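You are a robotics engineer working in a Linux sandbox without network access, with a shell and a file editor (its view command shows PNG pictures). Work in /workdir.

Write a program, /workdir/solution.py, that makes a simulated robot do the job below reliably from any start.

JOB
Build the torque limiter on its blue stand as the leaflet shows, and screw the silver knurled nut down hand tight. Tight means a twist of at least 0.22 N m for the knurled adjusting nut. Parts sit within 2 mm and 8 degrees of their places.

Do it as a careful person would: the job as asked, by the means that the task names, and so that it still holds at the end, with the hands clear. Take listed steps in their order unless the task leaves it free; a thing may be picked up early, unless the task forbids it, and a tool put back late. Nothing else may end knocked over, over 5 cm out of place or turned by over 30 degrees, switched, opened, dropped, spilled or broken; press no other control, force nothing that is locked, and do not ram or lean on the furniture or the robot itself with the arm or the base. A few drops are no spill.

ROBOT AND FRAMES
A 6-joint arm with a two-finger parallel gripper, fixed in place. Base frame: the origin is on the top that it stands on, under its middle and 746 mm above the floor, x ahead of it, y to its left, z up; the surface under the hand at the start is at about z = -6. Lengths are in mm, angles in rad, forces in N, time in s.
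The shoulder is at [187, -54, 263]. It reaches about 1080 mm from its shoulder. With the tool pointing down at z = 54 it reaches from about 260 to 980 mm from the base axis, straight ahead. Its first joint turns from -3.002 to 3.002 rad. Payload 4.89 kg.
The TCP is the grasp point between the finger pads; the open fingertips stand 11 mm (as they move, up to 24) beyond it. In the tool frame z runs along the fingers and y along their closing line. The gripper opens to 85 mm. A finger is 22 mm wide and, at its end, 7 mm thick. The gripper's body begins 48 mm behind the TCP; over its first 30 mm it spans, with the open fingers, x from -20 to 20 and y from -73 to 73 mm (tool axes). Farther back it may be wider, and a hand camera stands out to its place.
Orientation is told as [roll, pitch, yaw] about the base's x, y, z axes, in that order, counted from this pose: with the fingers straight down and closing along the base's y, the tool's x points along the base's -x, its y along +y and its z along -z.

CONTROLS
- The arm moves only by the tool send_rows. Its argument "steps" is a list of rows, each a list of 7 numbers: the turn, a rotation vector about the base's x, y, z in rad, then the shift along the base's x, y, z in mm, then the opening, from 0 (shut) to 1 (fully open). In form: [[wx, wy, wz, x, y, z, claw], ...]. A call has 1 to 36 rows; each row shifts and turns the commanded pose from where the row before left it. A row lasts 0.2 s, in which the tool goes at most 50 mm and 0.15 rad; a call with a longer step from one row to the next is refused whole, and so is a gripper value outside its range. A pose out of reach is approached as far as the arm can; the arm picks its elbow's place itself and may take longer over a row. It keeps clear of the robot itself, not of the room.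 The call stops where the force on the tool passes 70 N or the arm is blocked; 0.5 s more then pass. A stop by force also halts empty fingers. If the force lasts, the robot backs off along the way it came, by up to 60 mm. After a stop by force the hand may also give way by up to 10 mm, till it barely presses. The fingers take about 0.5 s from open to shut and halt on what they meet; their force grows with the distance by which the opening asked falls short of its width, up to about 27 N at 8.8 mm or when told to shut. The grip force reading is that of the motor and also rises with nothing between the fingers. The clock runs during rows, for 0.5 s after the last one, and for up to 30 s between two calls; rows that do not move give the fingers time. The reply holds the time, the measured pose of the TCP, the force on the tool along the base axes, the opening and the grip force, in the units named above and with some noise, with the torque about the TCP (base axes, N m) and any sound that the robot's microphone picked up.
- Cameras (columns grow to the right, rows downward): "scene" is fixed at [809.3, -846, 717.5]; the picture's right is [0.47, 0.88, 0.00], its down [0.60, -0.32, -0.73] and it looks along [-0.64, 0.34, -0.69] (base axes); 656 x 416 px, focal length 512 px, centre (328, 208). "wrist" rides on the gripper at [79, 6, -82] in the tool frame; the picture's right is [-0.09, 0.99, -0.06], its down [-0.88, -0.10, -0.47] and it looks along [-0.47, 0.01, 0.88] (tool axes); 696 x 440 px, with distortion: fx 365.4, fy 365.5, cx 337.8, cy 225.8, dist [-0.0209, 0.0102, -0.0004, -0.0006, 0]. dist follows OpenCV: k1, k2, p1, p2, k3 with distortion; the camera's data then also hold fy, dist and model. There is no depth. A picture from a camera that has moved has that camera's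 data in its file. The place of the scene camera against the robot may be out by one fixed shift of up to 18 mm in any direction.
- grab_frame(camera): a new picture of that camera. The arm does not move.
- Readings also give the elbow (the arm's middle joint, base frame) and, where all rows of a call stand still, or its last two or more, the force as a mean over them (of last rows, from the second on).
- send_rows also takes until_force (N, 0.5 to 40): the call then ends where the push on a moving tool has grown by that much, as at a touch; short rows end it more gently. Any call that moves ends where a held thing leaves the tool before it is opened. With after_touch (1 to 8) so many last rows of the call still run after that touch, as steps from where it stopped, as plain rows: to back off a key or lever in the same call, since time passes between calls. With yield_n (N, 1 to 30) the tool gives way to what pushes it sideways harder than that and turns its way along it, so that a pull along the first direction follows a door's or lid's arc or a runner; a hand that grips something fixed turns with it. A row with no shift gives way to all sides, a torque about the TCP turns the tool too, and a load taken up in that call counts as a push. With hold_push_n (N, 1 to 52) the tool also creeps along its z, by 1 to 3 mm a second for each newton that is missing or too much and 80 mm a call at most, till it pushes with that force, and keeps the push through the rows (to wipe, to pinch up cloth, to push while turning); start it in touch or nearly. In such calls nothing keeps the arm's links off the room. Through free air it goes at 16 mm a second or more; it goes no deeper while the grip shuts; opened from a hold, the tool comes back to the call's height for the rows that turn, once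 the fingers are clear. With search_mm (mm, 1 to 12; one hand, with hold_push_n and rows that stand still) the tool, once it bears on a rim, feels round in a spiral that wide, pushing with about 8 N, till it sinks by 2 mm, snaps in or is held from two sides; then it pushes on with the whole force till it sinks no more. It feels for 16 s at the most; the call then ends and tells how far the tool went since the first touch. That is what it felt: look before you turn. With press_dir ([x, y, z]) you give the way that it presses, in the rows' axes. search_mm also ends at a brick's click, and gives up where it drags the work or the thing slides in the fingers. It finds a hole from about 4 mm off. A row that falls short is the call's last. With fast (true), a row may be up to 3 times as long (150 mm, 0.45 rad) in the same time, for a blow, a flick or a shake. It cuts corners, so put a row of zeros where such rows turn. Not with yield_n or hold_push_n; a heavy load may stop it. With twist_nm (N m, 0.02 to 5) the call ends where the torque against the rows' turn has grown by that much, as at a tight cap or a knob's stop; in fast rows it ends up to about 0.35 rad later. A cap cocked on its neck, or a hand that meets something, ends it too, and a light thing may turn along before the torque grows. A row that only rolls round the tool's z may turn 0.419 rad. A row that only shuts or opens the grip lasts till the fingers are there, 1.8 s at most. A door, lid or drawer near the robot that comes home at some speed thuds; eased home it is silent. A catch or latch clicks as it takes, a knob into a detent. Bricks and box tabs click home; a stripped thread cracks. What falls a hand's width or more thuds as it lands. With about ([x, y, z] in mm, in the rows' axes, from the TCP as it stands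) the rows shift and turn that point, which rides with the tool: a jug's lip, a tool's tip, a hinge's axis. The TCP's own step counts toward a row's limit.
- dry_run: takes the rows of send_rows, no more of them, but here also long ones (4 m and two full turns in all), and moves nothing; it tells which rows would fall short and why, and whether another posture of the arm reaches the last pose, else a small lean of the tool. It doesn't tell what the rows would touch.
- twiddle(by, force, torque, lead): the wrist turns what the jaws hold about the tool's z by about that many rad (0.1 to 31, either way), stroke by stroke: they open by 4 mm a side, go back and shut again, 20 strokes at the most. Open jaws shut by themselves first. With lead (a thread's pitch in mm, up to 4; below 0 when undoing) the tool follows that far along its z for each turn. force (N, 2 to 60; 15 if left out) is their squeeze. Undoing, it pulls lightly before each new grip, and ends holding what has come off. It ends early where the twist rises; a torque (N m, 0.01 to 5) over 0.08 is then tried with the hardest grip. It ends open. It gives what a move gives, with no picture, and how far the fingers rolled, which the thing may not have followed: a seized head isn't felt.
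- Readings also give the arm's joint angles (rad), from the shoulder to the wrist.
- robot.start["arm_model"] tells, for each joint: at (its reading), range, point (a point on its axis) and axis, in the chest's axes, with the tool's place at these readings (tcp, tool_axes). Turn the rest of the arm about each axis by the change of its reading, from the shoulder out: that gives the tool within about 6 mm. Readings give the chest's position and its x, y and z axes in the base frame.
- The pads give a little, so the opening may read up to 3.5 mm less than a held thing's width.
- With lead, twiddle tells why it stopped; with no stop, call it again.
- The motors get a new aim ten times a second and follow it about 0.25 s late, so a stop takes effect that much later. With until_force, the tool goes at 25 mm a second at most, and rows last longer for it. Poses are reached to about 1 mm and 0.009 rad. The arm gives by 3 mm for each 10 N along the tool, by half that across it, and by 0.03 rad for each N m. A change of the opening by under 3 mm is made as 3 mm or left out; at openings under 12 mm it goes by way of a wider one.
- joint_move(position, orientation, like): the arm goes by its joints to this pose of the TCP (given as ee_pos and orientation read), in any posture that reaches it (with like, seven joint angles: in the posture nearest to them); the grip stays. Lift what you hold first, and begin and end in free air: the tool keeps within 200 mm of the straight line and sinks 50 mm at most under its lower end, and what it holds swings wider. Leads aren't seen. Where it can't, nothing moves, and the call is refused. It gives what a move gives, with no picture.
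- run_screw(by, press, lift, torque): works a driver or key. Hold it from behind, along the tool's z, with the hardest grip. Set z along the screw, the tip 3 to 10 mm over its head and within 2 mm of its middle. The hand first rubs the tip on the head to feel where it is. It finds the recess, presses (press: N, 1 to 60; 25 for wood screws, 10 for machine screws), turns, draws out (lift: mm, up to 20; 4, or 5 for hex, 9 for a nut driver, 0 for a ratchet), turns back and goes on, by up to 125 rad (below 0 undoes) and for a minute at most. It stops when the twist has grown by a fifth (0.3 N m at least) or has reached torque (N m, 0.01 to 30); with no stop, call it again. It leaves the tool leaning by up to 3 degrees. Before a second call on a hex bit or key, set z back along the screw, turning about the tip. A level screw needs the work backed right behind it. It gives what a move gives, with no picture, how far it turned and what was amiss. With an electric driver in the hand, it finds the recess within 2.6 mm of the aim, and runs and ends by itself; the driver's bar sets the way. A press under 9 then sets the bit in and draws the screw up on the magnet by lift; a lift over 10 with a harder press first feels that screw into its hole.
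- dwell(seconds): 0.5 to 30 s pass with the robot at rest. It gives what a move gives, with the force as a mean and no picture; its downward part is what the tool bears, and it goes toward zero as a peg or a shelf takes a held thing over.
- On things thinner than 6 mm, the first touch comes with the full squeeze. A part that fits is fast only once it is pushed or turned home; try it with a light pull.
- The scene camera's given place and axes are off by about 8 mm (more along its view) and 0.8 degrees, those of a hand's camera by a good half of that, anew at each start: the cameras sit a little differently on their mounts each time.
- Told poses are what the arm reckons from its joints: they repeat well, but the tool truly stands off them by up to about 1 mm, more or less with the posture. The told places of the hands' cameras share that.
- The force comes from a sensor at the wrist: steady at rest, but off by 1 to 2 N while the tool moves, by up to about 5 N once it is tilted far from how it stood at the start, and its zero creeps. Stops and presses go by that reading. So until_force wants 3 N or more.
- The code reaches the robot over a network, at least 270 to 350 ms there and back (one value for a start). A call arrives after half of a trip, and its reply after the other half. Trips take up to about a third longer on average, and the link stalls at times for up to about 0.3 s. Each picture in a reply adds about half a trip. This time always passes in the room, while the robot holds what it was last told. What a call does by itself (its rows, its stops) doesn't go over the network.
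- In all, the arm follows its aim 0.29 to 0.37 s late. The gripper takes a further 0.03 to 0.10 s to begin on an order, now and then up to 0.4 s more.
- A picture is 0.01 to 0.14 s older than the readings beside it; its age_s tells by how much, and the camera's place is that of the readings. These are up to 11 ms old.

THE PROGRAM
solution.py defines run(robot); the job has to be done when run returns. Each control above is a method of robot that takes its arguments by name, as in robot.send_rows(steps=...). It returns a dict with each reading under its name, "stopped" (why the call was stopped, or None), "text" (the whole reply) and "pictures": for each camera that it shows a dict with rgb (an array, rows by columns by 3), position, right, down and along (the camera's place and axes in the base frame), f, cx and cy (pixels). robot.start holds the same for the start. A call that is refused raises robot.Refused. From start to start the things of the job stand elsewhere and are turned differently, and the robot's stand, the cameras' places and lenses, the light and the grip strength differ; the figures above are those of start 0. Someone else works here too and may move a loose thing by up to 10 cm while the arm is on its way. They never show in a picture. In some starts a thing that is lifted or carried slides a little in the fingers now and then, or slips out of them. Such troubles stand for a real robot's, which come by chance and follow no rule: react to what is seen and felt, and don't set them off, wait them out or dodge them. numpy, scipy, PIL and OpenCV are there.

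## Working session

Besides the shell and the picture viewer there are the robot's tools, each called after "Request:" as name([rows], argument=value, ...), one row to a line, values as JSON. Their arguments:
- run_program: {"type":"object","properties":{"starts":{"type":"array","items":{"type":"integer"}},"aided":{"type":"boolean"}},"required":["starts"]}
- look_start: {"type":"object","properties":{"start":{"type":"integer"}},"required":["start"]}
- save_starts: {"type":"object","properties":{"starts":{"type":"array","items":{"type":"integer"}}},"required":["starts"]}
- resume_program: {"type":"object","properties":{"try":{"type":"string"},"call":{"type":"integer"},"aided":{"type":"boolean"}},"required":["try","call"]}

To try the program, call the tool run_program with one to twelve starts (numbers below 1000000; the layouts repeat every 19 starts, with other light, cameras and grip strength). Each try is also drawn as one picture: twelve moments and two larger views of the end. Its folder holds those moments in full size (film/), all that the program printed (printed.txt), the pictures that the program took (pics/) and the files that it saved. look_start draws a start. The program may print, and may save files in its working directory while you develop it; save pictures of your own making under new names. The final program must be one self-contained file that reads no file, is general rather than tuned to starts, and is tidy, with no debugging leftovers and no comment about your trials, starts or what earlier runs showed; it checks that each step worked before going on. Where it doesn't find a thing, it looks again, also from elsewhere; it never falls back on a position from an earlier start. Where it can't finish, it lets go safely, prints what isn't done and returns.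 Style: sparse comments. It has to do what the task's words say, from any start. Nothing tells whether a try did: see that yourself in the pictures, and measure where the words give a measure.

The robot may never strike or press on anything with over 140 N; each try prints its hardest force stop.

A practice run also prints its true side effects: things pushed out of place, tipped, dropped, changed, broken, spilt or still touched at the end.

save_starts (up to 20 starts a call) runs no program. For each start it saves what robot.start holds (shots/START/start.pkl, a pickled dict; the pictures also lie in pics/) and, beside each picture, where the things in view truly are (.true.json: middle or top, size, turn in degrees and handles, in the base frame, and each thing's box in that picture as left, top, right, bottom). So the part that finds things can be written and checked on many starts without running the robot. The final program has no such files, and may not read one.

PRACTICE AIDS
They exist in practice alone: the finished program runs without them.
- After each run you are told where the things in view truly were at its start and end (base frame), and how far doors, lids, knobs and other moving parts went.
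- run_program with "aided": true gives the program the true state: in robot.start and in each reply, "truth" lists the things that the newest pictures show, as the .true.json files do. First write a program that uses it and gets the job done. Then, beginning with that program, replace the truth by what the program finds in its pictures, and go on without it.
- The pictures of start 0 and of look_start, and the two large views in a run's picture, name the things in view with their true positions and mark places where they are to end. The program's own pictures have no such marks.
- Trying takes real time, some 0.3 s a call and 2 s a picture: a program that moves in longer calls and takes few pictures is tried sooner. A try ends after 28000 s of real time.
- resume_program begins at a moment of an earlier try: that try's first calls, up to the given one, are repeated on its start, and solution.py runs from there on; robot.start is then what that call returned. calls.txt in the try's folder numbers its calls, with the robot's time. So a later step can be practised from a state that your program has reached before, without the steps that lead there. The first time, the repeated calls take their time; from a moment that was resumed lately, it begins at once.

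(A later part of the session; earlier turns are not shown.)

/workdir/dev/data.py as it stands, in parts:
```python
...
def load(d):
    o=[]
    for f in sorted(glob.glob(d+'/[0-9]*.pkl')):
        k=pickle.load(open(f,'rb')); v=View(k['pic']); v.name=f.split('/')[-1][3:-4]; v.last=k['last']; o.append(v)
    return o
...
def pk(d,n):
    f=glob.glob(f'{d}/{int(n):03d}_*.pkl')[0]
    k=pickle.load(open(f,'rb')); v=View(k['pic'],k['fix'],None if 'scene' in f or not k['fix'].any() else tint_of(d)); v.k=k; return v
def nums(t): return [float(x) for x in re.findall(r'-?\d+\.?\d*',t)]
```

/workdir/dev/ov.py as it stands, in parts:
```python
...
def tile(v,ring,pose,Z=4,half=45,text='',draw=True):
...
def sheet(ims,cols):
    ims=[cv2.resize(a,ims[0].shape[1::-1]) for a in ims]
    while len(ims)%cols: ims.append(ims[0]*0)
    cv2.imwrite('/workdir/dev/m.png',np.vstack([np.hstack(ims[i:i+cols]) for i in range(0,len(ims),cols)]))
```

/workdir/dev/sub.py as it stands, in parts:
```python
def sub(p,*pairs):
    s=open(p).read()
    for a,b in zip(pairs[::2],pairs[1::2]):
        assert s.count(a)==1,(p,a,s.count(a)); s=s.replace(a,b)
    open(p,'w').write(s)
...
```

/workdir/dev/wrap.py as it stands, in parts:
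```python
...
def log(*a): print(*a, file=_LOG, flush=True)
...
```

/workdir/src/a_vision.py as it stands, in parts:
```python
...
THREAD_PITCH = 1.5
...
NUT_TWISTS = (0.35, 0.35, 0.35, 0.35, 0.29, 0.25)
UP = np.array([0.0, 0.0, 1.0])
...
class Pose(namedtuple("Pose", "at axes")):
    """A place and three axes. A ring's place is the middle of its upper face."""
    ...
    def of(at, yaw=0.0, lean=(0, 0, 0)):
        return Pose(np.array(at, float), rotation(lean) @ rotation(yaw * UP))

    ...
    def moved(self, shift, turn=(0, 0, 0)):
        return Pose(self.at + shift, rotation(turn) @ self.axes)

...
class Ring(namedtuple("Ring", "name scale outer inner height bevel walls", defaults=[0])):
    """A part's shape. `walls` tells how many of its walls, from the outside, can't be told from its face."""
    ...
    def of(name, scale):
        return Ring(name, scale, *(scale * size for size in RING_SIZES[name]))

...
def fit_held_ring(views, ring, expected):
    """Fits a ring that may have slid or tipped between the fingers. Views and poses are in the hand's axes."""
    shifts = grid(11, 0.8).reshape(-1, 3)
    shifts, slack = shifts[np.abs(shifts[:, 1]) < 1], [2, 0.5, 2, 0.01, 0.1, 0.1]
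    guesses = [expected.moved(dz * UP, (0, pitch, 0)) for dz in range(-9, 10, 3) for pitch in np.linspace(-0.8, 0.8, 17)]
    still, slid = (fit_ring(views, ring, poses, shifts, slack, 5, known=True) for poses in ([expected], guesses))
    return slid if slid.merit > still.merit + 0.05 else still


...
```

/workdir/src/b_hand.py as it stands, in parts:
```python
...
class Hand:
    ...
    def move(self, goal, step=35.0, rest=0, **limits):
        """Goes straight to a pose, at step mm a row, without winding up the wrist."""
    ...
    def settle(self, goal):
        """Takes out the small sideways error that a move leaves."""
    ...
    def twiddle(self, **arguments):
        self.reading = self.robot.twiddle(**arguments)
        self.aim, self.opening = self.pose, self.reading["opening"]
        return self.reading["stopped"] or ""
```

```bash
cd /workdir && cat src/c_job.py; cat dev/build.sh; cat dev/sub.py; cat dev/s.sh
```

```text
# ---------------------------------------------------------------- the job

Sighting = namedtuple("Sighting", "pose views paper")

# Corners of the camera, the knuckles and the wrist in the hand's axes.
HULL = np.array([[-110, 45, 70], [-110, -45, 70], [-70, 0, 70], [20, 75, 48], [20, -75, 48], [-20, 75, 48],
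                 [-20, -75, 48], [0, 45, 10], [0, -45, 10], [55, 0, 130], [60, 0, 240], [-60, 0, 240]], float)
# How far below and above its place a part may feel, in mm.
TOO_LOW, TOO_HIGH = 2.3, 1.3


class Job:
    def __init__(self, robot):
        self.hand = Hand(robot)
        self.scene = self.hand.look("scene")
        self.stand, self.scale = Pose.of(self.hand.pose.at * [1, 1, 0] - 5 * UP), 1.0
        self.boards = []
        self.lost_at, self.doubted, self.failed_yaws = [], [], []

    def on_hub(self, level):
        return self.stand.at + level * self.scale * UP

    @property
    def carry_height(self):
        return self.on_hub(105)[2] + 30

    @property
    def survey_height(self):
        return self.stand.at[2] + 315

    def viewpoint(self, target, height, turn=0.0, aside=0.0):
        """The upright pose at this height from which the camera sees the target clear of the fingers."""
        camera = self.hand.mount
        slant = np.arctan2(camera.normal[0], -camera.normal[2]) - 0.17
        drop = height - target[2]
        behind = camera.at[0] + (drop + camera.at[2]) * np.tan(slant)
        return Pose.of(target, bearing(target) + turn).then(Pose.of([-behind, aside - camera.at[1], drop]))

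    def look_from(self, pose):
        self.hand.travel(pose, max(pose.at[2], self.hand.aim.at[2]))
        return self.hand.look()

    def crowding(self, pose, target, paper=None):
        """How far the hand would reach into the bench, the hub or the leaning leaflet, or out of the arm's range."""
        points = pose.at + HULL @ pose.axes.T
        height = points[:, 2] - self.stand.at[2]
        depths = [20 - height, np.minimum(45 - flat_distance(points, self.stand.at), 90 * self.scale - height)]
        if paper is not None:
            depths.append((points - paper) @ unit((paper - target) * [1, 1, 0]) + 20 - 0.45 * height)
        return max(np.max(depths), 0) + flat_distance(reachable(pose).at, pose.at)

    # ---- the stand

    def stand_guesses(self):
        """Where the stand may be: by the scene camera, then by looking round close to the robot."""
        bench, middle = self.stand.at[2], bearing(self.stand.at)
        yield from stand_candidates(self.hand.look("scene"), bench)[:1]
        for sweep in (0, 0.4, -0.4):
            for turn in (0, 1.5):
                view = self.look_from(self.viewpoint(540 * heading(middle + sweep), self.survey_height + 60, turn))
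                yield from stand_candidates(view, bench)[:1]
            yield from stand_candidates(self.hand.look("scene"), bench)[:2]

    def spot_stand(self):
        """Gives a picture of the stand from high up, and its rough pose."""
        hand, bench = self.hand, self.stand.at[2]
        for score, guess in self.stand_guesses():
            hand.unfold(guess.at)
            viewpoint = self.viewpoint(guess.at, self.survey_height)
            if score < 0.6 and not hand.venture(viewpoint, self.survey_height):
                continue
            view = self.look_from(viewpoint)
            for score, pose in stand_candidates(view, bench)[:1]:
                if score > 0.62:
                    pose, _ = fit_stand(view, pose, self.scale)
                    return view, Pose(view.along_ray(pose.at, bench), pose.axes)
        raise Trouble("the blue stand wasn't found")

    def measure_stand(self):
        """Measures the stand and the hand camera against each other, then the height by touch."""
        hand = self.hand
        hand.opening, hand.fix = 85, np.zeros(6)
        view, guess = self.spot_stand()
        views, yaw = [view], bearing(guess.at)
        for turn, height, ahead in ((0, 215, -20), (1.9, 128, 35), (0, 128, 15), (-1.9, 128, 35)):
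            hand.move(reachable(Pose.of(guess.at, yaw + turn).then(Pose.of([ahead, 0, height]))), rest=1)
            views.append(hand.look())
        fix, stand, scale, share = calibrate(views, [fit_stand(view, guess, 1.0)[0] for view in views], hand.mount)
        if share < 0.8:
            raise Setback("the pictures of the stand don't agree")
        top = stand.at + SHAFT_TOP * scale * UP
        hand.opening = 5
        hand.move(Pose.of(top + 42 * UP, yaw), rest=1)
        hand.settle(stand)
        rise = hand.feel(top[2] - 16) - top[2]
        hand.move(Pose.of(top + 50 * UP, yaw))
        if abs(rise) > 14:
            raise Setback("the shaft wasn't felt where it was seen")
        hand.fix = fix + np.r_[rise * UP @ hand.mount.axes, 0, 0, 0]
        hand.tint = np.median([view.grey for view in views], axis=0)
        self.stand, self.scale = stand.moved(rise * UP), scale
        self.boards = [stand.at + unit(place - stand.at) * min(flat_distance(place, stand.at), 280)
                       for place in board_candidates(self.scene, self.stand)]

    def check_stand(self):
        """Looks at the stand from close by and follows it if it has moved. Gives the picture."""
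        guess = self.stand
        for turn in (0, 0, 0.7, -0.7):
            view = self.look_from(self.viewpoint(guess.at + FLANGE_TOP * UP, self.carry_height, turn))
            share, seen = follow_stand(view, guess, self.scale)
            if share > 0.45:
                if flat_distance(seen.at, self.stand.at) > 1.0 or abs(wrap(seen.yaw - self.stand.yaw)) > 0.02:
                    self.stand = seen
                return view
            _, guess = follow_stand(*self.spot_stand(), self.scale)
        raise Trouble("the stand can't be made out")

    # ---- finding a part

    def inspect(self, ring, guess, sure, far_views, side):
        """Measures a ring from close by. Gives None if it isn't there."""
        place = guess.at * [1, 1, 0] + self.stand.at * UP
        paper = nearest_leaflet([*far_views, self.scene], place)

        def pair(turn):
            return [self.viewpoint(guess.at, self.carry_height, turn, aside) for aside in (30, -30)]

        def cost(turn):
            sight = np.linspace(guess.at, [pose.then(self.hand.mount).at for pose in pair(turn)], 30)[:12]
            hidden = np.maximum(40 - flat_distance(sight, self.stand.at), 0).mean()
            return max(self.crowding(pose, place, paper) for pose in pair(turn)) + 5 * hidden + 8 * abs(turn - side)

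        viewpoints = pair(min(np.linspace(-2.7, 2.7, 11), key=cost))
        if not sure and not self.hand.venture(viewpoints[0], self.survey_height - 40):
            return None
        views = [self.look_from(pose) for pose in viewpoints]
        merit, pose = fit_lying_ring(views, ring, self.stand, guess.at)
        if merit < 0.7:
            self.doubted.append(guess.at)
        return Sighting(pose, views, paper) if merit > 0.55 else None

    def find(self, ring):
        """Searches from above places that are known to be free, two views at a time, so prints don't deceive."""
        self.hand.opening = 85
        places = self.lost_at + self.boards[:1] + [self.stand.at] + self.boards[1:2]
        for (turn, lower), place in product(((0, 40), (1.0, 110), (-1.0, 40), (2.6, 40), (-2.0, 110)), places):
            height = self.survey_height - lower
            views = [self.look_from(self.viewpoint(place, height, turn, aside)) for aside in (45, -45)]
            for merit, guess in ring_guesses(views, ring, self.stand):
                if merit < 0.8 and sum(flat_distance(guess.at, other) < 20 for other in self.doubted) > 1:
                    continue
                sighting = self.inspect(ring, guess, merit > 0.8, views, turn)
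                if sighting:
                    return sighting
        raise Trouble(f"the {ring.name} wasn't found")

    # ---- taking it

    def plan_grasp(self, ring, sighting):
        """The pose in which the fingers span the ring, deepest and with the least in their way."""
        pose, ahead = sighting.pose, bearing(sighting.pose.at)
        middle = pose.at - ring.height / 2 * pose.normal
        on_peg = pose.tilt < 0.2 and abs(pose.at[2] - ring.height - self.on_hub(PEG_SEAT)[2]) < 2.5
        beyond = 2.5 if on_peg and ring.name != "bush" else -0.3
        depth = min(ring.height + beyond, 12) - ring.height / 2
        floor = pose.at[2] - ring.drop(pose.tilt) - beyond
        corners = np.array(list(product((-11, 11), np.r_[-1, 1] * (ring.outer + 12), [-tip_length(ring.width)])))
        fingertips = np.vstack([corners * [x, y, 1] for x in (0, 1) for y in (0.65, 1)])
        points, taken = obstacles(sighting.views, middle - depth * UP, self.stand, self.scale)

        def option(yaw, lean, aside):
            grasp = Pose.of(middle, yaw, lean).then(Pose.of([aside, 0, tip_length(ring.width) - depth]))
            tips = grasp.at + fingertips @ grasp.axes.T
            ground = np.where(over_stand(tips, self.stand, self.scale, 1.5), self.on_hub(STAND_TOP)[2], floor)
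            lift = max(np.max(ground - tips[:, 2]), 0)
            x, y, _ = np.abs((points - middle) @ rotation(yaw * UP) - [aside, 0, 0]).T
            under_fingers = (x < 13) & (np.abs(y - ring.outer - 10) < 6)
            failures = sum(abs(wrap(yaw - other, np.pi)) < 0.3 for other in self.failed_yaws)
            hindrance = (self.crowding(grasp, pose.at, sighting.paper) + 50 * taken[under_fingers].mean() + 10 * lift
                         + 15 * failures + 5 * flat_distance(reachable(grasp).at, grasp.at))
            strain = (4 * abs(yaw - ahead) + 100 * (abs(yaw - ahead) > 2.85) + abs(aside)
                      + 60 * abs(grasp.axes[:, 1] @ pose.normal) + 60 * np.linalg.norm(lean - pose.lean / 2))
            return Fit(-hindrance - strain, grasp.moved(lift * UP))

        yaws = ahead + np.arange(-16, 17) * np.pi / TEETH
        if ring.name == "sprocket":
            yaws += wrap(pose.yaw - yaws, ring.period)
        # Fingers that point outward reach farther.
        leans = [pose.lean / 2, pose.lean / 4, *np.outer(np.arange(7) / 10, heading(ahead - np.pi / 2))]
        return ranked(option(*choice) for choice in product(yaws, leans, (0, -7, 7)))[0].pose

    def holds(self, ring):
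        return self.hand.opening < ring.width - 5 and -7 < self.hand.reading["opening"] - ring.width < 2.5

    def check_hold(self, ring):
        if not self.holds(ring):
            raise Setback("it isn't between the fingers")

    def close_on(self, ring, grasp):
        if self.hand.approach(grasp) > max(2.5, 0.35 * ring.height):
            raise Setback("something is in the fingers' way")
        self.hand.grip(ring.width - 14)
        self.check_hold(ring)

    def pick(self, ring):
        """Finds the part and lifts it. Gives its pose in the hand."""
        hand = self.hand
        sighting = self.find(ring)
        grasp = self.plan_grasp(ring, sighting)
        hand.opening = ring.width + 10
        hand.travel(grasp.moved(80 * grasp.normal), self.carry_height)
        self.failed_yaws.append(grasp.yaw)
        self.close_on(ring, grasp)
        self.failed_yaws = []
        held = hand.pose.inverse().then(sighting.pose)
        if ring.name == "plate":  # it sits tight on its peg, and a quick pull takes the board along
            hand.move(hand.aim.moved(7 * UP), 0.1)
        hand.move(hand.aim.moved(14 * UP), 3)
        self.check_hold(ring)
        return Pose.of(held.at * [1, 0, 1], held.yaw, held.lean * [0, 1, 0])

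    def grasp_on_shaft(self, ring, top, yaw):
        depth = min(ring.height - 0.3, 0.65 * RING_SIZES["nut"][2])
        return Pose.of([*self.stand.at[:2], top + tip_length(ring.width) - depth], yaw)

    def grip_on_shaft(self, ring, top, yaw):
        hand, grasp = self.hand, self.grasp_on_shaft(ring, top, yaw)
        hand.move(hand.aim.moved(6 * UP))
        hand.grip(ring.width + 20)
        hand.travel(grasp.moved((ring.height + 6) * UP), hand.aim.at[2])
        self.close_on(ring, grasp)

    def take_off(self, ring, top, turn):
        """Takes a part that is stuck at this height off the shaft again. Gives its pose in the hand."""
        hand = self.hand
        self.grip_on_shaft(ring, top, bearing(self.stand.at) + turn)
        held = Pose.of((top - hand.pose.at[2]) * UP)
        if ring.name == "nut":
            hand.twiddle(by=-25, force=30, lead=-THREAD_PITCH * self.scale)
            hand.grip(ring.width - 14)
        rise = max(self.on_hub(SHAFT_TOP)[2] + ring.height - top, 0) + 6
        if hand.wriggle(self.stand.at, rise, 0.35, ring.sway, until_force=12):
            raise Setback("it is stuck on the shaft")
        self.check_hold(ring)
        return held

    # ---- putting it on

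    def put_down(self, ring):
        """Lays the held part flat on the end of the stand's foot."""
        hand = self.hand
        yaw = bearing(self.stand.at) + wrap(self.stand.yaw - bearing(self.stand.at), np.pi)
        spot = self.on_hub(STAND_TOP) - (33 * self.scale + ring.outer) * heading(yaw)
        goal = Pose.of(spot + tip_length(ring.width) * UP, yaw)
        hand.travel(goal.moved(80 * UP), self.carry_height)
        hand.move(goal, 3, until_force=10)
        hand.grip(ring.width + 10)

    def carry(self, ring, held):
        """Brings the part just above the shaft, by how it is seen to sit in the fingers. Gives that pose."""
        hand = self.hand
        views = [self.check_stand()]
        hand.move(Pose.of([*self.stand.at[:2], self.carry_height], bearing(self.stand.at) + 0.3), rest=1)
        views.append(hand.look())
        self.check_hold(ring)
        merit, held = fit_held_ring([hand.own_view(view) for view in views], ring, held)
        yaw = bearing(self.stand.at) + held.yaw
        if ring.period:
            yaw += wrap(self.stand.yaw - yaw, ring.period)
        above = Pose.of(self.on_hub(SHAFT_TOP) + (ring.height + 3) * UP, yaw).then(held.inverse())
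        if merit < 0.4 or held.tilt > 0.35 or self.crowding(above, self.stand.at) > 10:
            self.put_down(ring)
            raise Setback("it sat badly in the fingers and was laid down")
        hand.move(above.moved(12 * UP))
        hand.move(above, 3, until_force=8)
        hand.settle(above)
        return held

    def put_on(self, ring, seat, held):
        """Works the part down the shaft and lets go. Gives the height of its top at that moment."""
        hand, start = self.hand, self.hand.aim
        way = self.on_hub(seat)[2] + ring.height - 1 - hand.pose.then(held).at[2]
        if seat >= SPROCKET_TOP:  # the fingertips must not turn the sprocket
            way = max(way, self.on_hub(SPROCKET_TOP)[2] + 1.2 - hand.tips[2])
        if hand.wriggle(self.stand.at, way, 0.7, ring.sway, until_force=9) and ring.name == "sprocket":
            hand.move(start.moved((hand.aim.at - start.at) * UP), until_force=20)
        self.check_hold(ring)
        hand.grip(ring.width + 10)
        return hand.pose.then(held).at[2]

    def press_on(self, ring, seat, top):
        """Presses on the part, which is no higher than `top`, on both sides of the shaft. Gives its height."""
        hand = self.hand
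        gap = (38 if ring.name == "sprocket" else 28) * self.scale
        above = Pose.of([*self.stand.at[:2], top + 5 + tip_length(gap)], hand.aim.yaw)
        hand.travel(above, above.at[2])
        hand.grip(gap)
        hand.settle(above)
        return hand.feel(self.on_hub(seat)[2] + ring.height - 3.5)

    def set_teeth(self):
        """Makes sure that a tooth of the sprocket points along the stand, as in the leaflet's view from above."""
        hand, ring = self.hand, Ring.of("sprocket", self.scale)
        for _ in range(3):
            view, top = self.check_stand(), self.on_hub(SPROCKET_TOP)
            seen = refine_ring([view], ring, Pose(top, self.stand.axes), [1, 1, 0, 0, 0, 0.1]).pose.yaw
            miss = wrap(self.stand.yaw - seen, ring.period)
            if abs(miss) < 0.07:
                return
            with suppress(Setback):
                self.grip_on_shaft(ring, top[2], bearing(top) + wrap(seen - bearing(top), ring.period))
                hand.move(hand.aim.moved(0, miss * UP), until_force=20)
            hand.grip(ring.width + 20)
        print("The sprocket's teeth may not point quite as in the leaflet.")

    def screw_down(self, nut, home):
        """Turns the nut till it resists. Tells whether it does."""
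        hand = self.hand
        grasp = self.grasp_on_shaft(nut, home + 2, bearing(self.stand.at))
        for twist in NUT_TWISTS:
            hand.move(grasp, until_force=15)
            hand.settle(grasp)
            if "torque asked" in hand.twiddle(by=10, force=20, torque=twist, lead=THREAD_PITCH * self.scale):
                return True
        return False

    def add(self, ring, seat):
        """Puts one part in its place and makes sure by touch that it is there."""
        hand, home = self.hand, self.on_hub(seat)[2] + ring.height
        self.lost_at, self.doubted, self.failed_yaws, top = [], [], [], -np.inf
        for attempt in range(10):
            secure = ring.name != "nut"
            try:
                held = self.take_off(ring, top, 0.8 * (-1) ** attempt) if top > home - TOO_LOW else self.pick(ring)
                top = self.put_on(ring, seat, self.carry(ring, held))
                secure = secure or self.screw_down(ring, home)
            except Setback as setback:
                print(f"The {ring.name} has to be taken again: {setback}")
                self.let_go(ring)
                self.lost_at = [hand.tips * [1, 1, 0] + self.stand.at * UP]
                if flat_distance(hand.tips, self.stand.at) > 45:
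                    top = -np.inf
                    continue
                self.check_stand()
                top = self.on_hub(SHAFT_TOP)[2] + ring.height + 4
            top = self.press_on(ring, seat, max(top, home))
            if secure and -TOO_LOW < top - home < TOO_HIGH:
                return
        raise Trouble(f"the {ring.name} couldn't be put in its place")

    def let_go(self, ring):
        low = self.hand.tips[2] < self.on_hub(PEG_SEAT + 8)[2]
        if self.holds(ring) and not low and flat_distance(self.hand.tips, self.stand.at) > 10:
            self.put_down(ring)
        self.hand.grip(max(self.hand.opening, ring.width + 10))

    def withdraw(self):
        self.hand.move(raised(self.hand.aim, self.carry_height + 60))

    def prepare(self):
        for _ in range(4):
            try:
                return self.measure_stand()
            except Setback as setback:
                print(f"The stand has to be measured again: {setback}")
        raise Trouble("the stand couldn't be measured")


def run(robot):
    job, left = Job(robot), list(STACK)
    try:
        job.prepare()
        while left:
            name, seat = left[0]
            job.add(Ring.of(name, job.scale), seat)
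            del left[0]
            if name in ("sprocket", "plate"):
                job.set_teeth()
        print("The torque limiter is built and its nut is tight.")
    except (Setback, Trouble, robot.Refused) as trouble:
        print(f"Not finished: {trouble}. Still to be fitted: {', '.join(name for name, _ in left)}.")
        with suppress(Setback, robot.Refused):
            job.let_go(Ring.of(left[0][0], job.scale))
    with suppress(Setback, robot.Refused):
        job.withdraw()
#!/bin/bash
cd /workdir; cat src/*.py dev/wrap.py "$@" > solution.py; python3 -m py_compile solution.py && wc -l src/*.py | tail -1
def sub(p,*pairs):
    s=open(p).read()
    for a,b in zip(pairs[::2],pairs[1::2]):
        assert s.count(a)==1,(p,a,s.count(a)); s=s.replace(a,b)
    open(p,'w').write(s)
V,H,J='src/a_vision.py','src/b_hand.py','src/c_job.py'
python3 /workdir/dev/sum.py "$@" | sed 's/S\[[^]]*\]//g; s/"it isn.t between the fingers")/X/g; s/"something is in the fingers. way")/WAY/g; s/"the hand didn.t get to its place")/REACH/g; s/the held thing left the tool/LEFT/g; s/!!//g' | sed "s, GRIP_ON_SHAFT, G,g; s,TAKE_OFF,OFF,g" | cut -c1-900
```

```bash
cd /workdir && ls && ls dev && cat dev/wrap.py && cat dev/h_drop.py && ls start0/pics && ls runs 2>/dev/null | tail -20
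```

```text
__pycache__
dev
pics
runs
shots
solution.py
src
start0
a.png
b.png
ba.pkl
base.py
build.sh
cal.pkl
data.py
exp1.py
exp2.py
far.pkl
h_drop.py
h_jam.py
m.png
m2.png
mkres.py
mont.py
near.pkl
ov.py
post.py
s.sh
sc0.png
sc1.png
sc2.png
sc3.png
sub.py
sum.py
t1.py
t10.py
t11.py
t12.py
t13.py
t14.py
t15.py
t16.py
t17.py
t18.py
t19.py
t2.py
t20.py
t21.py
t3.py
t4.py
t5.py
t6.py
t7.py
t8.py
t9.py
vis0.py
wr0.png
wr1.png
wr2.png
wr3.png
wrap.py
x1.py


# ======== dev logging
import pickle, time, traceback, functools
np.set_printoptions(precision=2, suppress=True, linewidth=220)
_LOG = open('log.txt', 'w'); _S = dict(n=0, job=None, calls=0, ctx='')
def log(*a): print(*a, file=_LOG, flush=True)
def fm(x):
    if isinstance(x, Ring): return x.name
    if isinstance(x, Pose): return 'P(%s y%.1f l%s)' % (x.at.round(1), np.degrees(x.yaw), np.degrees(x.lean[:2]).round(1))
    if isinstance(x, View): return 'V%s' % getattr(x, 'num', '')
    if isinstance(x, (tuple, list)): return '[' + ', '.join(map(fm, x[:6])) + ']'
    if isinstance(x, (float, np.floating)): return '%.2f' % x
    if isinstance(x, (Job, Hand)) or callable(x): return ''
    return str(x)
def traced(f, name, enter=False):
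    @functools.wraps(f)
    def g(*a, **k):
        if enter:
            log('>', name, *[fm(x) for x in a], '#%d' % _S['calls']); old = _S['ctx']; _S['ctx'] = name + ''.join(x.name for x in a if isinstance(x, Ring))
        try: r = f(*a, **k)
        except (Setback, Trouble) as e:
            log('!', name, repr(e)); raise
        finally:
            if enter: _S['ctx'] = old
        if name in ('put_on', 'press_on'): log('< rel', name, '%.1f' % (r - a[0].on_hub(a[2])[2] - a[1].height))
        if name == 'follow_stand': log('< rel stand %.2f' % r[0], (r[1].at - a[1].at)[:2].round(1), '%.1f' % np.degrees(wrap(r[1].yaw - a[1].yaw)))
        if r is not None or not enter: log('<', name, *([] if enter else [fm(x) for x in a[:2]]), '=', fm(r))
        return r
    return g
for _n in [n for n in vars(Job) if callable(vars(Job)[n]) and n not in ('__init__', 'on_hub', 'size', 'viewpoint', 'crowding', 'check_hold', 'look_from', 'holds', 'stand_guesses', 'grasp_on_shaft')]: setattr(Job, _n, traced(getattr(Job, _n), _n, True))
for _n in ('fit_lying_ring', 'fit_flat_ring', 'fit_leaning_ring', 'fit_held_ring', 'calibrate', 'stand_candidates', 'nearest_leaflet', 'follow_stand'): globals()[_n] = traced(globals()[_n], _n)
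class Spy:
    def __init__(s, r): s.r = r; s.start = r.start; s.Refused = r.Refused
    def __getattr__(s, n):
        def f(**k):
            if 'HOOK' in globals(): HOOK(s.r, n, k)
            r = getattr(s.r, n)(**k); _S['calls'] += 1
            if n == 'grab_frame': _S['pic'] = r['pictures'][k['camera']]; _S['truth'] = r.get('truth')
            elif 'ee_pos' in r:
                d = np.sum(k['steps'], 0)[3:6].round(1) if 'steps' in k else ''
                log('     .', _S['calls'], n[:4], d, *['%s%.3g' % (a[0], b) for a, b in k.items() if not isinstance(b, list)], 't', r['t'], r['ee_pos'], r['orientation'], 'F', r['ft_force'], r['wrist_torque'], 'o', r['opening'], (r['stopped'] or '').replace('stopped in ', '').replace('the force on the tool', 'F')[:38], r.get('fingers rolled', ''), *[l for l in r['text'].split('\n') if 'sound' in l or 'heard' in l])
            return r
        return f
_look = Hand.look
def look(self, camera='wrist'):
    v = _look(self, camera); v.num = _S['n']; _S['n'] += 1; j = _S['job']
    pickle.dump(dict(pic=_S['pic'], truth=_S['truth'], last={k: x for k, x in self.reading.items() if k != 'pictures'}, fix=self.fix if camera == 'wrist' else np.zeros(6), mount=tuple(getattr(self, 'mount', ())), stand=tuple(getattr(j, 'stand', ())), scale=getattr(j, 'scale', 1)), open('%03d_%s.pkl' % (v.num, _S['ctx'] if camera == 'wrist' else 'scene'), 'wb'))
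    return v
Hand.look = look
_init = Job.__init__
def init(self, robot): _S['job'] = self; _init(self, robot)
Job.__init__ = init
_run = run
def run(robot):
    t0 = time.time()
    try: _run(Spy(robot))
    except Exception: log(traceback.format_exc()); print(traceback.format_exc()[-600:])
    log('real time', time.time() - t0)

_H = dict(rng=None, left=None, done=set())
_carry = Job.carry
def carry(self, ring, held):
    if _H['rng'] is None: _H['rng'] = np.random.default_rng(int(abs(self.hand.robot.start['ee_pos'][0]) * 10))
    key = (ring.name, _H.get('seat'))
    _H['left'] = int(_H['rng'].choice([0, 1, 1, 1, 2, 3, 4])) if key not in _H['done'] and _H['rng'].random() < 0.6 else None
    _H['done'].add(key)
    return _carry(self, ring, held)
Job.carry = carry
_add = Job.add
def add(self, ring, seat): _H['seat'] = seat; return _add(self, ring, seat)
Job.add = add
def HOOK(robot, name, k):
    if name != 'send_rows' or _H['left'] is None: return
    if _H['left'] > 0: _H['left'] -= 1; return
    _H['left'] = None; rows = k['steps']; i = int(_H['rng'].integers(len(rows))); o = rows[0][6]
    rows += [[0.0] * 6 + [o] for _ in range(max(0, i + 5 - len(rows)))]
    for r in rows[i:i + 3]: r[6] = o + 20 / 85
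    log('HOOK%d/%d' % (i, len(rows)))
000_scene.json
000_scene.png
000_wrist.json
000_wrist.png
024_start176
024_start177
024_start178
024_start179
024_start180
024_start181
024_start182
024_start183
024_start184
024_start185
025_start178
026_start180
027_start185
028_start178
029_start186
029_start187
029_start188
029_start189
029_start190
029_start191
```

View /workdir/start0/pics/000_scene.png

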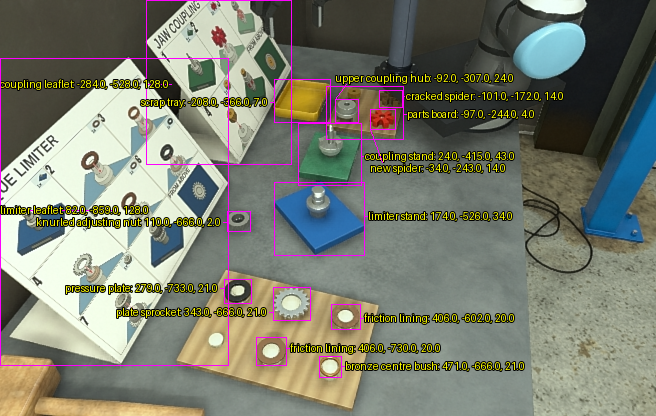

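```bash
cd /workdir && cat > /tmp/e.py <<'EOF'
exec(open('dev/sub.py').read())
sub(J,
'''        for twist in NUT_TWISTS:
            hand.move(grasp, until_force=15)
            hand.settle(grasp)
            if "torque asked" in hand.twiddle(by=10, force=20, torque=twist, lead=THREAD_PITCH * self.scale):
                return True
        return False
''',
'''        for twist in NUT_TWISTS:
            hand.opening = max(hand.opening, nut.width + 6)
            hand.move(grasp, until_force=15)
            hand.settle(grasp)
            stop = hand.twiddle(by=10, force=20, torque=twist, lead=THREAD_PITCH * self.scale)
            if "torque asked" in stop or "nothing" in stop:
                break
        return "torque asked" in stop
''',
'''ring.height - 3.5)''', '''ring.height - 5.5)''')
sub(V,
'''    guesses = [expected.moved(dz * UP, (0, pitch, 0)) for dz in range(-9, 10, 3) for pitch in np.linspace(-0.8, 0.8, 17)]
''',
'''    guesses = [expected.moved(rise * UP, (0, pitch, 0))
               for rise, pitch in product(range(-9, 10, 3), np.linspace(-0.8, 0.8, 17))]
''')
EOF
python3 /tmp/e.py; awk 'length>120{print FILENAME": "FNR": "length}' src/*.py; python3 -m pyflakes --version; cat src/*.py > /tmp/s.py; python3 -m pyflakes /tmp/s.py; ls shots | wc -l; ls shots | head -3; python3 - <<'EOF'
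import json,glob
f=sorted(glob.glob('/workdir/shots/*/pics/*scene.true.json'))
print(len(f)); d=json.load(open(f[0])); print(str(d)[:1500])
EOF
ls pics | head; ls runs | head -5
```

```text
99
0
1
10
99
{'time_s': 0.0, 'things': [{'name': 'limiter stand', 'centre': [174.0, -526.0, 34.0], 'size': [151.0, 111.0, 80.0], 'yaw': -176.0, 'tilt': 0, 'foot_top_z': [-6.0, 74.0], 'box': [274, 182, 364, 255]}, {'name': 'friction lining', 'centre': [406.0, -602.0, 20.0], 'size': [44.0, 44.0, 4.0], 'yaw': -40.0, 'tilt': 0, 'foot_top_z': [18.0, 22.0], 'box': [331, 304, 360, 329]}, {'name': 'bronze centre bush', 'centre': [471.0, -666.0, 21.0], 'size': [31.0, 31.0, 6.0], 'yaw': -32.0, 'tilt': 0, 'foot_top_z': [18.0, 24.0], 'box': [319, 356, 341, 377]}, {'name': 'plate sprocket', 'centre': [343.0, -666.0, 21.0], 'size': [60.0, 59.0, 6.0], 'yaw': -45.0, 'tilt': 0, 'foot_top_z': [18.0, 24.0], 'box': [273, 287, 310, 320]}, {'name': 'friction lining', 'centre': [406.0, -730.0, 20.0], 'size': [44.0, 44.0, 4.0], 'yaw': 155.0, 'tilt': 0, 'foot_top_z': [18.0, 22.0], 'box': [256, 337, 286, 365]}, {'name': 'pressure plate', 'centre': [279.0, -733.0, 21.0], 'size': [44.0, 44.0, 6.0], 'yaw': -32.0, 'tilt': 0, 'foot_top_z': [18.0, 24.0], 'box': [224, 279, 251, 303]}, {'name': 'knurled adjusting nut', 'centre': [110.0, -666.0, 2.0], 'size': [42.0, 42.0, 16.0], 'yaw': 91.0, 'tilt': 0, 'foot_top_z': [-6.0, 10.0], 'box': [227, 211, 250, 231]}, {'name': 'coupling stand', 'centre': [24.0, -415.0, 43.0], 'size': [149.0, 107.0, 97.0], 'yaw': 138.0, 'tilt': 0, 'foot_top_z': [-6.0, 91.0], 'box': [298, 123, 361, 185]}, {'name': 'upper coupling hub', 'centre': [-92.0, -307.0, 24.0], 'size': [55.0, 55.0, 36.0], 'yaw
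002_start0
003_start0
005_start0
005_start1
005_start10
python3.13: No module named pyflakes
python3.13: No module named pyflakes
```

```bash
cd /workdir && python3 - <<'EOF'
import json,glob,collections
c=collections.Counter()
for f in sorted(glob.glob('/workdir/shots/*/pics/*scene.true.json')):
    d=json.load(open(f))
    for t in d['things']:
        if t['name'] in ('friction lining','bronze centre bush','plate sprocket','pressure plate','knurled adjusting nut'): c[(t['name'],t['tilt'])]+=1
print(c)
EOF
ls runs/029_start191 | head -30; ls runs/029_start191/film; grep -n "tilt\|nut" runs/023_start166/*.txt | grep -v "^runs/023_start166/log" | head
```

```text
Counter({('friction lining', 0): 198, ('bronze centre bush', 0): 99, ('plate sprocket', 0): 99, ('pressure plate', 0): 96, ('knurled adjusting nut', 0): 93, ('pressure plate', 1): 3, ('knurled adjusting nut', 15): 3, ('knurled adjusting nut', 39): 3})
000_.pkl
001_scene.pkl
002_scene.pkl
003_spot_stand.pkl
004_measure_stand.pkl
005_measure_stand.pkl
006_measure_stand.pkl
007_measure_stand.pkl
008_findlining.pkl
009_findlining.pkl
010_inspectlining.pkl
011_inspectlining.pkl
012_check_stand.pkl
013_carrylining.pkl
014_findbush.pkl
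015_findbush.pkl
016_inspectbush.pkl
017_inspectbush.pkl
018_check_stand.pkl
019_carrybush.pkl
020_findsprocket.pkl
021_findsprocket.pkl
022_inspectsprocket.pkl
023_inspectsprocket.pkl
024_check_stand.pkl
025_carrysprocket.pkl
026_check_stand.pkl
027_check_stand.pkl
028_findlining.pkl
029_findlining.pkl
00_0s.png
01_37s.png
02_94s.png
03_143s.png
04_206s.png
05_295s.png
06_460s.png
07_637s.png
08_787s.png
09_948s.png
10_1199s.png
11_1379s.png
runs/023_start166/printed.txt:1:The nut has to be taken again: stopped in row 6: the held thing left the tool; the commanded pose is now the measured one
runs/023_start166/printed.txt:2:The torque limiter is built and its nut is tight.
```

```bash
cd /workdir && dev/s.sh 029_start191; cat dev/mkres.py; grep -n "^[<>!]" runs/029_start191/log.txt | awk -F: '$1>0' | grep -n "" | sed -n '/add nut/,$p' | cut -d: -f3- | cut -c1-170 | grep -v "follow_stand\|rel stand\|fit_flat\|fit_leaning\|nearest_leaf" | head -70
```

```text
191 L1 cal1.05,0.97 | lin i 93 h93 HOOK(2.2,-0.4,p4,y11) L1.9 E-0.7 | bus i 79 h88(-2.2 -0.5 0.0 p0) HOOK(0.8,-1.4,p0,y-11) L19.7 E-0.6 | spr i 82 h86 HOOK(2.6,-0.8,p-6,y-12) L3.4 E-0.7 G | lin i 91 h94 HOOK(-1.9,-0.5,p-2,y-3) L15.3 E15.7 OFF G close_on:X E-0.4 | pla i 85 h82 HOOK(-1.8,1.1,p-8,y13) L13.8 E16.0 OFF G close_on:'row 3: LEFT E18.6 OFF G close_on:X E17.3 OFF G close_on:X E-3.5 i 86 T28 h87(-1.3 -0.5 1.0 p15) L0.2 E-0.3 G | nut i 98 carry:'row 4: LEFT E-4.1 i 76 T36 h67(6.3 0.6 -6.3 p18) HOOK(2.4,0.8,p-10,y0) L1.1 tw tw tw tw tw tw E-2.6 i 98 T45 check_stand:'row 3: LEFT i 92 T49 pick:X i 95 T45 h95(-1.2 -0.7 0.7 p22) PUT_DOWN carry:'it sat badly in the fingers and was laid  i 100 h88 L6.9 tw tw tw! E-0.1 1309s
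import sys,glob,pickle
print('_RES=[')
for a in sys.argv[1:]:
    d,first=a.split(':')
    k=pickle.load(open(sorted(f for f in glob.glob(f'/workdir/runs/{d}/*.pkl') if 'scene' not in f)[-1],'rb'))
    c=pickle.load(open(sorted(glob.glob(f'/workdir/runs/{d}/*scene.pkl'))[0],'rb'))['pic']['position']
    print(f"({list(map(float,c))},{first},{k['fix'].tolist()},{k['stand'][0].tolist()},{k['stand'][1].tolist()},{k['scale']}),")
print(''']
def _prep(self):
    _, _, fix, at, axes, self.scale = _S['res']
    self.hand.fix=np.array(fix); self.stand=Pose(np.array(at),np.array(axes))
    self.boards = [self.stand.at + unit(place - self.stand.at) * min(flat_distance(place, self.stand.at), 280) for place in board_candidates(self.scene, self.stand)]
Job.prepare=_prep
_run2=run
def run(robot):
    global STACK
    c=np.array(robot.grab_frame(camera='scene')['pictures']['scene']['position'])
    _S['res']=min(_RES,key=lambda r:np.linalg.norm(c-r[0])); STACK=STACK[_S['res'][1]:][:1]
    _run2(robot)
''')
```

```bash
cd /workdir && grep -n "^> \(find\|inspect\|plan_grasp\|carry\|screw\|put_on\|press_on\).*nut" runs/029_start191/log.txt | cut -c1-150; ls runs/029_start191 | sed -n 55,75p; cat > solution.py <<'EOF'
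def run(robot):
    r = robot.grab_frame(camera="wrist")
    for t in r["truth"] if isinstance(r["truth"], list) else r["truth"]["things"]:
        if 'nut' in t['name'] or 'limiter stand' in t['name']: print(t)
EOF
```

```text
635:> find  nut #353
653:> inspect  nut P([ 862.8 -424.7   27.1] y0.0 l[0. 0.]) True [V52, V53] 0 #358
662:> plan_grasp  nut [P([ 863.6 -425.4   27.1] y1.6 l[0. 0.]), [V54, V55], [ 866.75 -520.65   -2.39]] #363
676:> carry  nut P([  0.3  -0.  -10.5] y29.4 l[ 0.  -0.2]) #373
692:> press_on  nut 70.00 101.58 #380
699:> find  nut #383
731:> inspect  nut P([ 652.9 -236.5   21.8] y-0.6 l[22.7 19.4]) False [V58, V59] 0 #388
743:> plan_grasp  nut [P([ 653.5 -236.5   21.2] y3.3 l[24.1 27.1]), [V60, V61], [ 608.86 -500.46   -2.39]] #395
753:> carry  nut P([  2.7  -0.  -10.7] y24.7 l[ 0. 17.]) #401
766:> put_on  nut 70.00 P([ 11.3   1.4 -17. ] y22.4 l[0.8 7.8]) #408
771:> screw_down  nut 88.11 #410
795:> press_on  nut 70.00 89.22 #432
804:> find  nut #437
943:> inspect  nut P([ 644.  -235.3   14.5] y0.3 l[0. 0.]) False [V72, V73] 1.00 #459
955:> plan_grasp  nut [P([ 645.4 -240.4   21.9] y-2.4 l[30.1 32.9]), [V74, V75], [ 839.99 -283.33   -2.39]] #466
965:> carry  nut P([  2.2  -0.  -11.9] y19.8 l[ 0.  21.2]) #472
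973:> find  nut #474
1005:> inspect  nut P([ 639.2 -245.6   21.3] y0.7 l[33.5 36. ]) True [V76, V77] 0 #479
1015:> plan_grasp  nut [P([ 639.1 -245.7   21.9] y0.9 l[33.5 36. ]), [V78, V79], [ 627.21 -501.59   -2.39]] #484
1028:> find  nut #491
1060:> inspect  nut P([ 640.2 -246.5   21.3] y0.6 l[30.3 32.4]) True [V80, V81] 0 #496
1070:> plan_grasp  nut [P([ 640.4 -246.7   20.6] y-4.5 l[30.1 32.9]), [V82, V83], [ 640.24 -502.5    -2.39]] #501
1084:> carry  nut P([  3.   -0.  -11.4] y28.8 l[ 0. 22.]) #511
1102:> find  nut #521
1120:> inspect  nut P([ 509.9 -272.    35.5] y3.9 l[0. 0.]) True [V86, V87] 0 #526
1129:> plan_grasp  nut [P([ 509.8 -272.2   35.5] y3.3 l[0. 0.]), [V88, V89], [ 497.92 -492.02   -2.39]] #531
1143:> carry  nut P([ -0.4   0.  -10.7] y-5.3 l[0.  0.2]) #541
1159:> put_on  nut 70.00 P([ -1.4  -0.5 -10.9] y-5.3 l[0.  0.1]) #552
1164:> screw_down  nut 88.11 #554
1180:> press_on  nut 70.00 94.98 #568
054_inspectnut.pkl
055_inspectnut.pkl
056_check_stand.pkl
057_check_stand.pkl
058_findnut.pkl
059_findnut.pkl
060_inspectnut.pkl
061_inspectnut.pkl
062_check_stand.pkl
063_carrynut.pkl
064_findnut.pkl
065_findnut.pkl
066_findnut.pkl
067_findnut.pkl
068_findnut.pkl
069_findnut.pkl
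070_findnut.pkl
071_findnut.pkl
072_findnut.pkl
073_findnut.pkl
074_inspectnut.pkl
```

Request:
resume_program(try="029_start191", call=395, aided=true)

```text
start 191: the program ran to its end; ended at 829 s after 1 calls; force stops 0; side effects: none; picture: runs/030_start191/film.png
truly, at the start (base frame, mm): limiter stand middle [548.0, -229.0, 38.0], turned -133.0 degrees; friction lining middle [724.0, -195.0, 24.0], turned -15.0 degrees; bronze centre bush middle [820.0, -188.0, 25.0], turned -4.0 degrees; plate sprocket middle [731.0, -291.0, 25.0], turned -177.0 degrees; friction lining middle [826.0, -283.0, 24.0], turned 25.0 degrees; pressure plate middle [739.0, -388.0, 25.0], turned 53.0 degrees; knurled adjusting nut middle [863.0, -425.0, 18.0], turned 145.0 degrees; upper coupling hub middle [193.0, -307.0, 25.0], turned 176.0 degrees; coupling stand middle [388.0, -332.0, 47.0], turned 136.0 degrees; new spider middle [200.0, -217.0, 18.0], turned 176.0 degrees; parts board middle [149.0, -258.0, 7.0], turned 176.0 degrees; scrap tray middle [136.0, -423.0, 9.0], turned 176.0 degrees; coupling leaflet middle [204.0, -597.0, 136.0], turned 176.0 degrees; cracked spider middle [102.0, -207.0, 18.0], turned 176.0 degrees
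truly, at the end (base frame, mm): limiter stand middle [548.0, -229.0, 38.0], turned -133.0 degrees; plate sprocket middle [548.0, -230.0, 57.0], turned -173.0 degrees; pressure plate middle [548.0, -229.0, 68.0], turned 48.0 degrees; knurled adjusting nut middle [651.0, -234.0, 15.0], turned -6.0 degrees; parts board middle [779.0, -288.0, 11.0], turned -176.0 degrees; coupling stand middle [388.0, -332.0, 47.0], turned 136.0 degrees; limiter leaflet middle [673.0, -603.0, 136.0], turned 176.0 degrees
{'name': 'limiter stand', 'centre': [548.0, -229.0, 38.0], 'size': [161.0, 118.0, 85.0], 'yaw': -133.0, 'tilt': 0, 'foot_top_z': [-4.0, 81.0]}
{'name': 'knurled adjusting nut', 'centre': [651.0, -234.0, 15.0], 'size': [45.0, 45.0, 17.0], 'yaw': -6.0, 'tilt': 147, 'foot_top_z': [-9.0, 39.0]}
```

```bash
cd /workdir && ls runs | cut -d_ -f1 | uniq -c | tr '\n' ';'; echo; grep -H "again\|slip" runs/0{0,1}*/printed.txt runs/02[0-3]*/printed.txt | cut -c1-130 | head -60
```

```text
      1 002;      1 003;     10 005;      1 006;      2 007;      2 008;     12 009;      1 010;      8 011;     12 012;     12 016;      1 017;      1 018;      1 019;      1 020;     12 021;      1 022;     12 023;     12 024;      1 025;      1 026;      1 027;      1 028;      6 029;      1 030;
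runs/011_start107/printed.txt:The stand has to be measured again: the pictures of the stand don't agree
runs/011_start110/printed.txt:The sprocket has to be taken again: it isn't between the fingers
runs/011_start97/printed.txt:The sprocket has to be taken again: stopped in row 3: the held thing left the tool; the commanded pos
runs/012_start121/printed.txt:The nut has to be taken again: it isn't between the fingers
runs/012_start122/printed.txt:The bush has to be taken again: stopped in row 11: the held thing left the tool; the commanded pose 
runs/012_start123/printed.txt:The stand has to be measured again: the pictures of the stand don't agree
runs/012_start128/printed.txt:The nut has to be taken again: it sat badly in the fingers and was laid down
runs/012_start130/printed.txt:The nut has to be taken again: stopped in row 5: the held thing left the tool; the commanded pose is
runs/012_start130/printed.txt:The nut has to be taken again: it sat badly in the fingers and was laid down
runs/012_start131/printed.txt:The bush has to be taken again: stopped in row 7: the held thing left the tool; the commanded pose i
runs/012_start132/printed.txt:The stand has to be measured again: the shaft wasn't felt where it was seen
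runs/012_start132/printed.txt:The stand has to be measured again: the shaft wasn't felt where it was seen
runs/012_start132/printed.txt:The lining has to be taken again: something is in the fingers' way
runs/012_start132/printed.txt:The lining has to be taken again: something is in the fingers' way
runs/012_start132/printed.txt:The lining has to be taken again: something is in the fingers' way
runs/012_start132/printed.txt:The lining has to be taken again: something is in the fingers' way
runs/012_start132/printed.txt:The lining has to be taken again: something is in the fingers' way
runs/012_start132/printed.txt:The lining has to be taken again: something is in the fingers' way
runs/012_start132/printed.txt:The lining has to be taken again: something is in the fingers' way
runs/012_start132/printed.txt:The lining has to be taken again: something is in the fingers' way
runs/012_start132/printed.txt:The lining has to be taken again: something is in the fingers' way
runs/012_start132/printed.txt:The lining has to be taken again: something is in the fingers' way
runs/016_start135/printed.txt:The nut has to be taken again: it isn't between the fingers
runs/016_start137/printed.txt:The stand has to be measured again: the pictures of the stand don't agree
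runs/016_start137/printed.txt:The stand has to be measured again: the pictures of the stand don't agree
runs/016_start137/printed.txt:The stand has to be measured again: the pictures of the stand don't agree
runs/016_start137/printed.txt:The stand has to be measured again: the pictures of the stand don't agree
runs/016_start146/printed.txt:The sprocket has to be taken again: stopped in row 11: the held thing left the tool; the commanded p
runs/016_start148/printed.txt:The stand has to be measured again: the pictures of the stand don't agree
runs/021_start132/printed.txt:The stand has to be measured again: the pictures of the stand don't agree
runs/021_start152/printed.txt:The nut has to be taken again: it isn't between the fingers
runs/021_start153/printed.txt:The nut has to be taken again: stopped in row 3: the held thing left the tool; the commanded pose is
runs/021_start153/printed.txt:The nut has to be taken again: the hand didn't get to its place
runs/021_start153/printed.txt:The nut has to be taken again: the hand didn't get to its place
runs/021_start153/printed.txt:The nut has to be taken again: the hand didn't get to its place
runs/021_start153/printed.txt:The nut has to be taken again: the hand didn't get to its place
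runs/021_start153/printed.txt:The nut has to be taken again: the hand didn't get to its place
runs/021_start153/printed.txt:The nut has to be taken again: the hand didn't get to its place
runs/021_start153/printed.txt:The nut has to be taken again: the hand didn't get to its place
runs/021_start153/printed.txt:The nut has to be taken again: the hand didn't get to its place
runs/021_start153/printed.txt:The nut has to be taken again: the hand didn't get to its place
runs/021_start157/printed.txt:The stand has to be measured again: the pictures of the stand don't agree
runs/021_start158/printed.txt:The bush has to be taken again: stopped in row 6: the held thing left the tool; the commanded pose i
runs/021_start158/printed.txt:The sprocket has to be taken again: stopped in row 3: the held thing left the tool; the commanded po
runs/021_start161/printed.txt:The stand has to be measured again: the pictures of the stand don't agree
runs/022_start153/printed.txt:The nut has to be taken again: it sat badly in the fingers and was laid down
runs/023_start162/printed.txt:The bush has to be taken again: stopped in row 2: the held thing left the tool; the commanded pose i
runs/023_start162/printed.txt:The bush has to be taken again: stopped in row 4: the held thing left the tool; the commanded pose i
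runs/023_start166/printed.txt:The nut has to be taken again: stopped in row 6: the held thing left the tool; the commanded pose is
runs/023_start167/printed.txt:The plate has to be taken again: stopped in row 6: the held thing left the tool; the commanded pose 
runs/023_start167/printed.txt:The nut has to be taken again: it isn't between the fingers
```

```bash
cd /workdir && cat dev/t21.py; cat dev/data.py; cat dev/ov.py
```

```text
exec(open('/workdir/dev/ov.py').read())
d='/workdir/runs/'+sys.argv[1]; name=sys.argv[2]; ims=[]
for l in open(d+'/log.txt'):
    if l.startswith('< fit_lying') and name in l:
        x=nums(l); pose=Pose.of(x[3:6],np.radians(x[6]),np.radians([x[7],x[8],0]))
        if x[2]>float(sys.argv[3]):
            for n in x[:2]: v=pk(d,n); ims.append(tile(v,Ring.of(name,v.k['scale']),pose,1.5,75,'%d %.2f'%(n,x[2])))
sheet(ims,6)
import glob, pickle, json, sys, time
for _f in sorted(glob.glob('/workdir/src/*.py')): exec(compile(open(_f).read(), _f, 'exec'))
np.set_printoptions(precision=2,suppress=True,linewidth=200)
def load(d):
    o=[]
    for f in sorted(glob.glob(d+'/[0-9]*.pkl')):
        k=pickle.load(open(f,'rb')); v=View(k['pic']); v.name=f.split('/')[-1][3:-4]; v.last=k['last']; o.append(v)
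    return o
def truth(s):
    t={}
    for x in json.load(open(f'/workdir/shots/{s%19}/pics/000_scene.true.json'))['things']: t.setdefault(x['name'],[]).append(x)
    return t
def hand_of(r): return Pose(np.array(r['ee_pos'],float), Rotation.from_euler('xyz', r['orientation']).as_matrix())
NAMES={'lining':'friction lining','bush':'bronze centre bush','sprocket':'plate sprocket','plate':'pressure plate','nut':'knurled adjusting nut'}
SETS=(0,1,2,4,6,10,13,14,16,17)
import re
import functools
@functools.lru_cache(None)
def tint_of(d): return np.median([View(pickle.load(open(f,'rb'))['pic']).grey for f in sorted(glob.glob(d+'/*_measure_stand.pkl'))[-4:]],0)
def pk(d,n):
    f=glob.glob(f'{d}/{int(n):03d}_*.pkl')[0]
    k=pickle.load(open(f,'rb')); v=View(k['pic'],k['fix'],None if 'scene' in f or not k['fix'].any() else tint_of(d)); v.k=k; return v
def nums(t): return [float(x) for x in re.findall(r'-?\d+\.?\d*',t)]
exec(open('/workdir/dev/data.py').read())
def tile(v,ring,pose,Z=4,half=45,text='',draw=True):
    u=v.project(pose.at).round()
    a=cv2.getRectSubPix(v.k['pic']['rgb'],(2*half+1,2*half+1),tuple(map(float,u)))
    a=cv2.resize(a,None,fx=Z,fy=Z,interpolation=cv2.INTER_CUBIC)[:,:,::-1].copy()
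    if draw:
        for q in v.project(pose.place(joined(*ring.rims(pose,v,36)))[0]):
            x,y=((q-u+half+.5)*Z-.5).round().astype(int); cv2.circle(a,(x,y),1,(0,255,0),-1)
    cv2.putText(a,text,(3,13),0,.5,(0,255,255),1)
    return a
def sheet(ims,cols):
    ims=[cv2.resize(a,ims[0].shape[1::-1]) for a in ims]
    while len(ims)%cols: ims.append(ims[0]*0)
    cv2.imwrite('/workdir/dev/m.png',np.vstack([np.hstack(ims[i:i+cols]) for i in range(0,len(ims),cols)]))
```

```bash
cd /workdir && cat > dev/t22.py <<'EOF'
exec(open('/workdir/dev/ov.py').read())
ims=[]; out=[]
for d in sorted(glob.glob('/workdir/runs/01[2-9]_*')+glob.glob('/workdir/runs/02*')):
    k=0
    try: L=open(d+'/log.txt').readlines()
    except: continue
    for l in L:
        if l.startswith('< fit_lying') and ' nut' in l:
            x=nums(l); pose=Pose.of(x[3:6],np.radians(x[6]),np.radians([x[7],x[8],0]))
            if x[2]>0.55:
                k+=1; out.append((d,int(x[0]),int(x[1]),x[2],tuple(pose),k))
                if k>1:
                    v=pk(d,x[0]); ims.append(tile(v,Ring.of('nut',v.k['scale']),pose,1.2,60,'%s %d %.2f'%(d.split('start')[1],x[0],x[2]),draw=False))
pickle.dump(out,open('/workdir/dev/nuts.pkl','wb')); print(len(out),len(ims))
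sheet(ims,8)
EOF
python3 dev/t22.py
```

```text
numpy/_core/fromnumeric.py:3860: RuntimeWarning: Mean of empty slice.
  return _methods._mean(a, axis=axis, dtype=dtype,
numpy/_core/_methods.py:144: RuntimeWarning: invalid value encountered in scalar divide
  ret = ret.dtype.type(ret / rcount)
Traceback (most recent call last):
  File "/workdir/dev/t22.py", line 13, in <module>
    v=pk(d,x[0]); ims.append(tile(v,Ring.of('nut',v.k['scale']),pose,1.2,60,'%s %d %.2f'%(d.split('start')[1],x[0],x[2]),draw=False))
  File "<string>", line 22, in pk
  File "/workdir/src/a_vision.py", line 210, in __init__
    self.grey = tint * np.clip(self.grey[1] / tint[1], 0.95, 1.15)
                                              ~~~~^^^
IndexError: invalid index to scalar variable.
```

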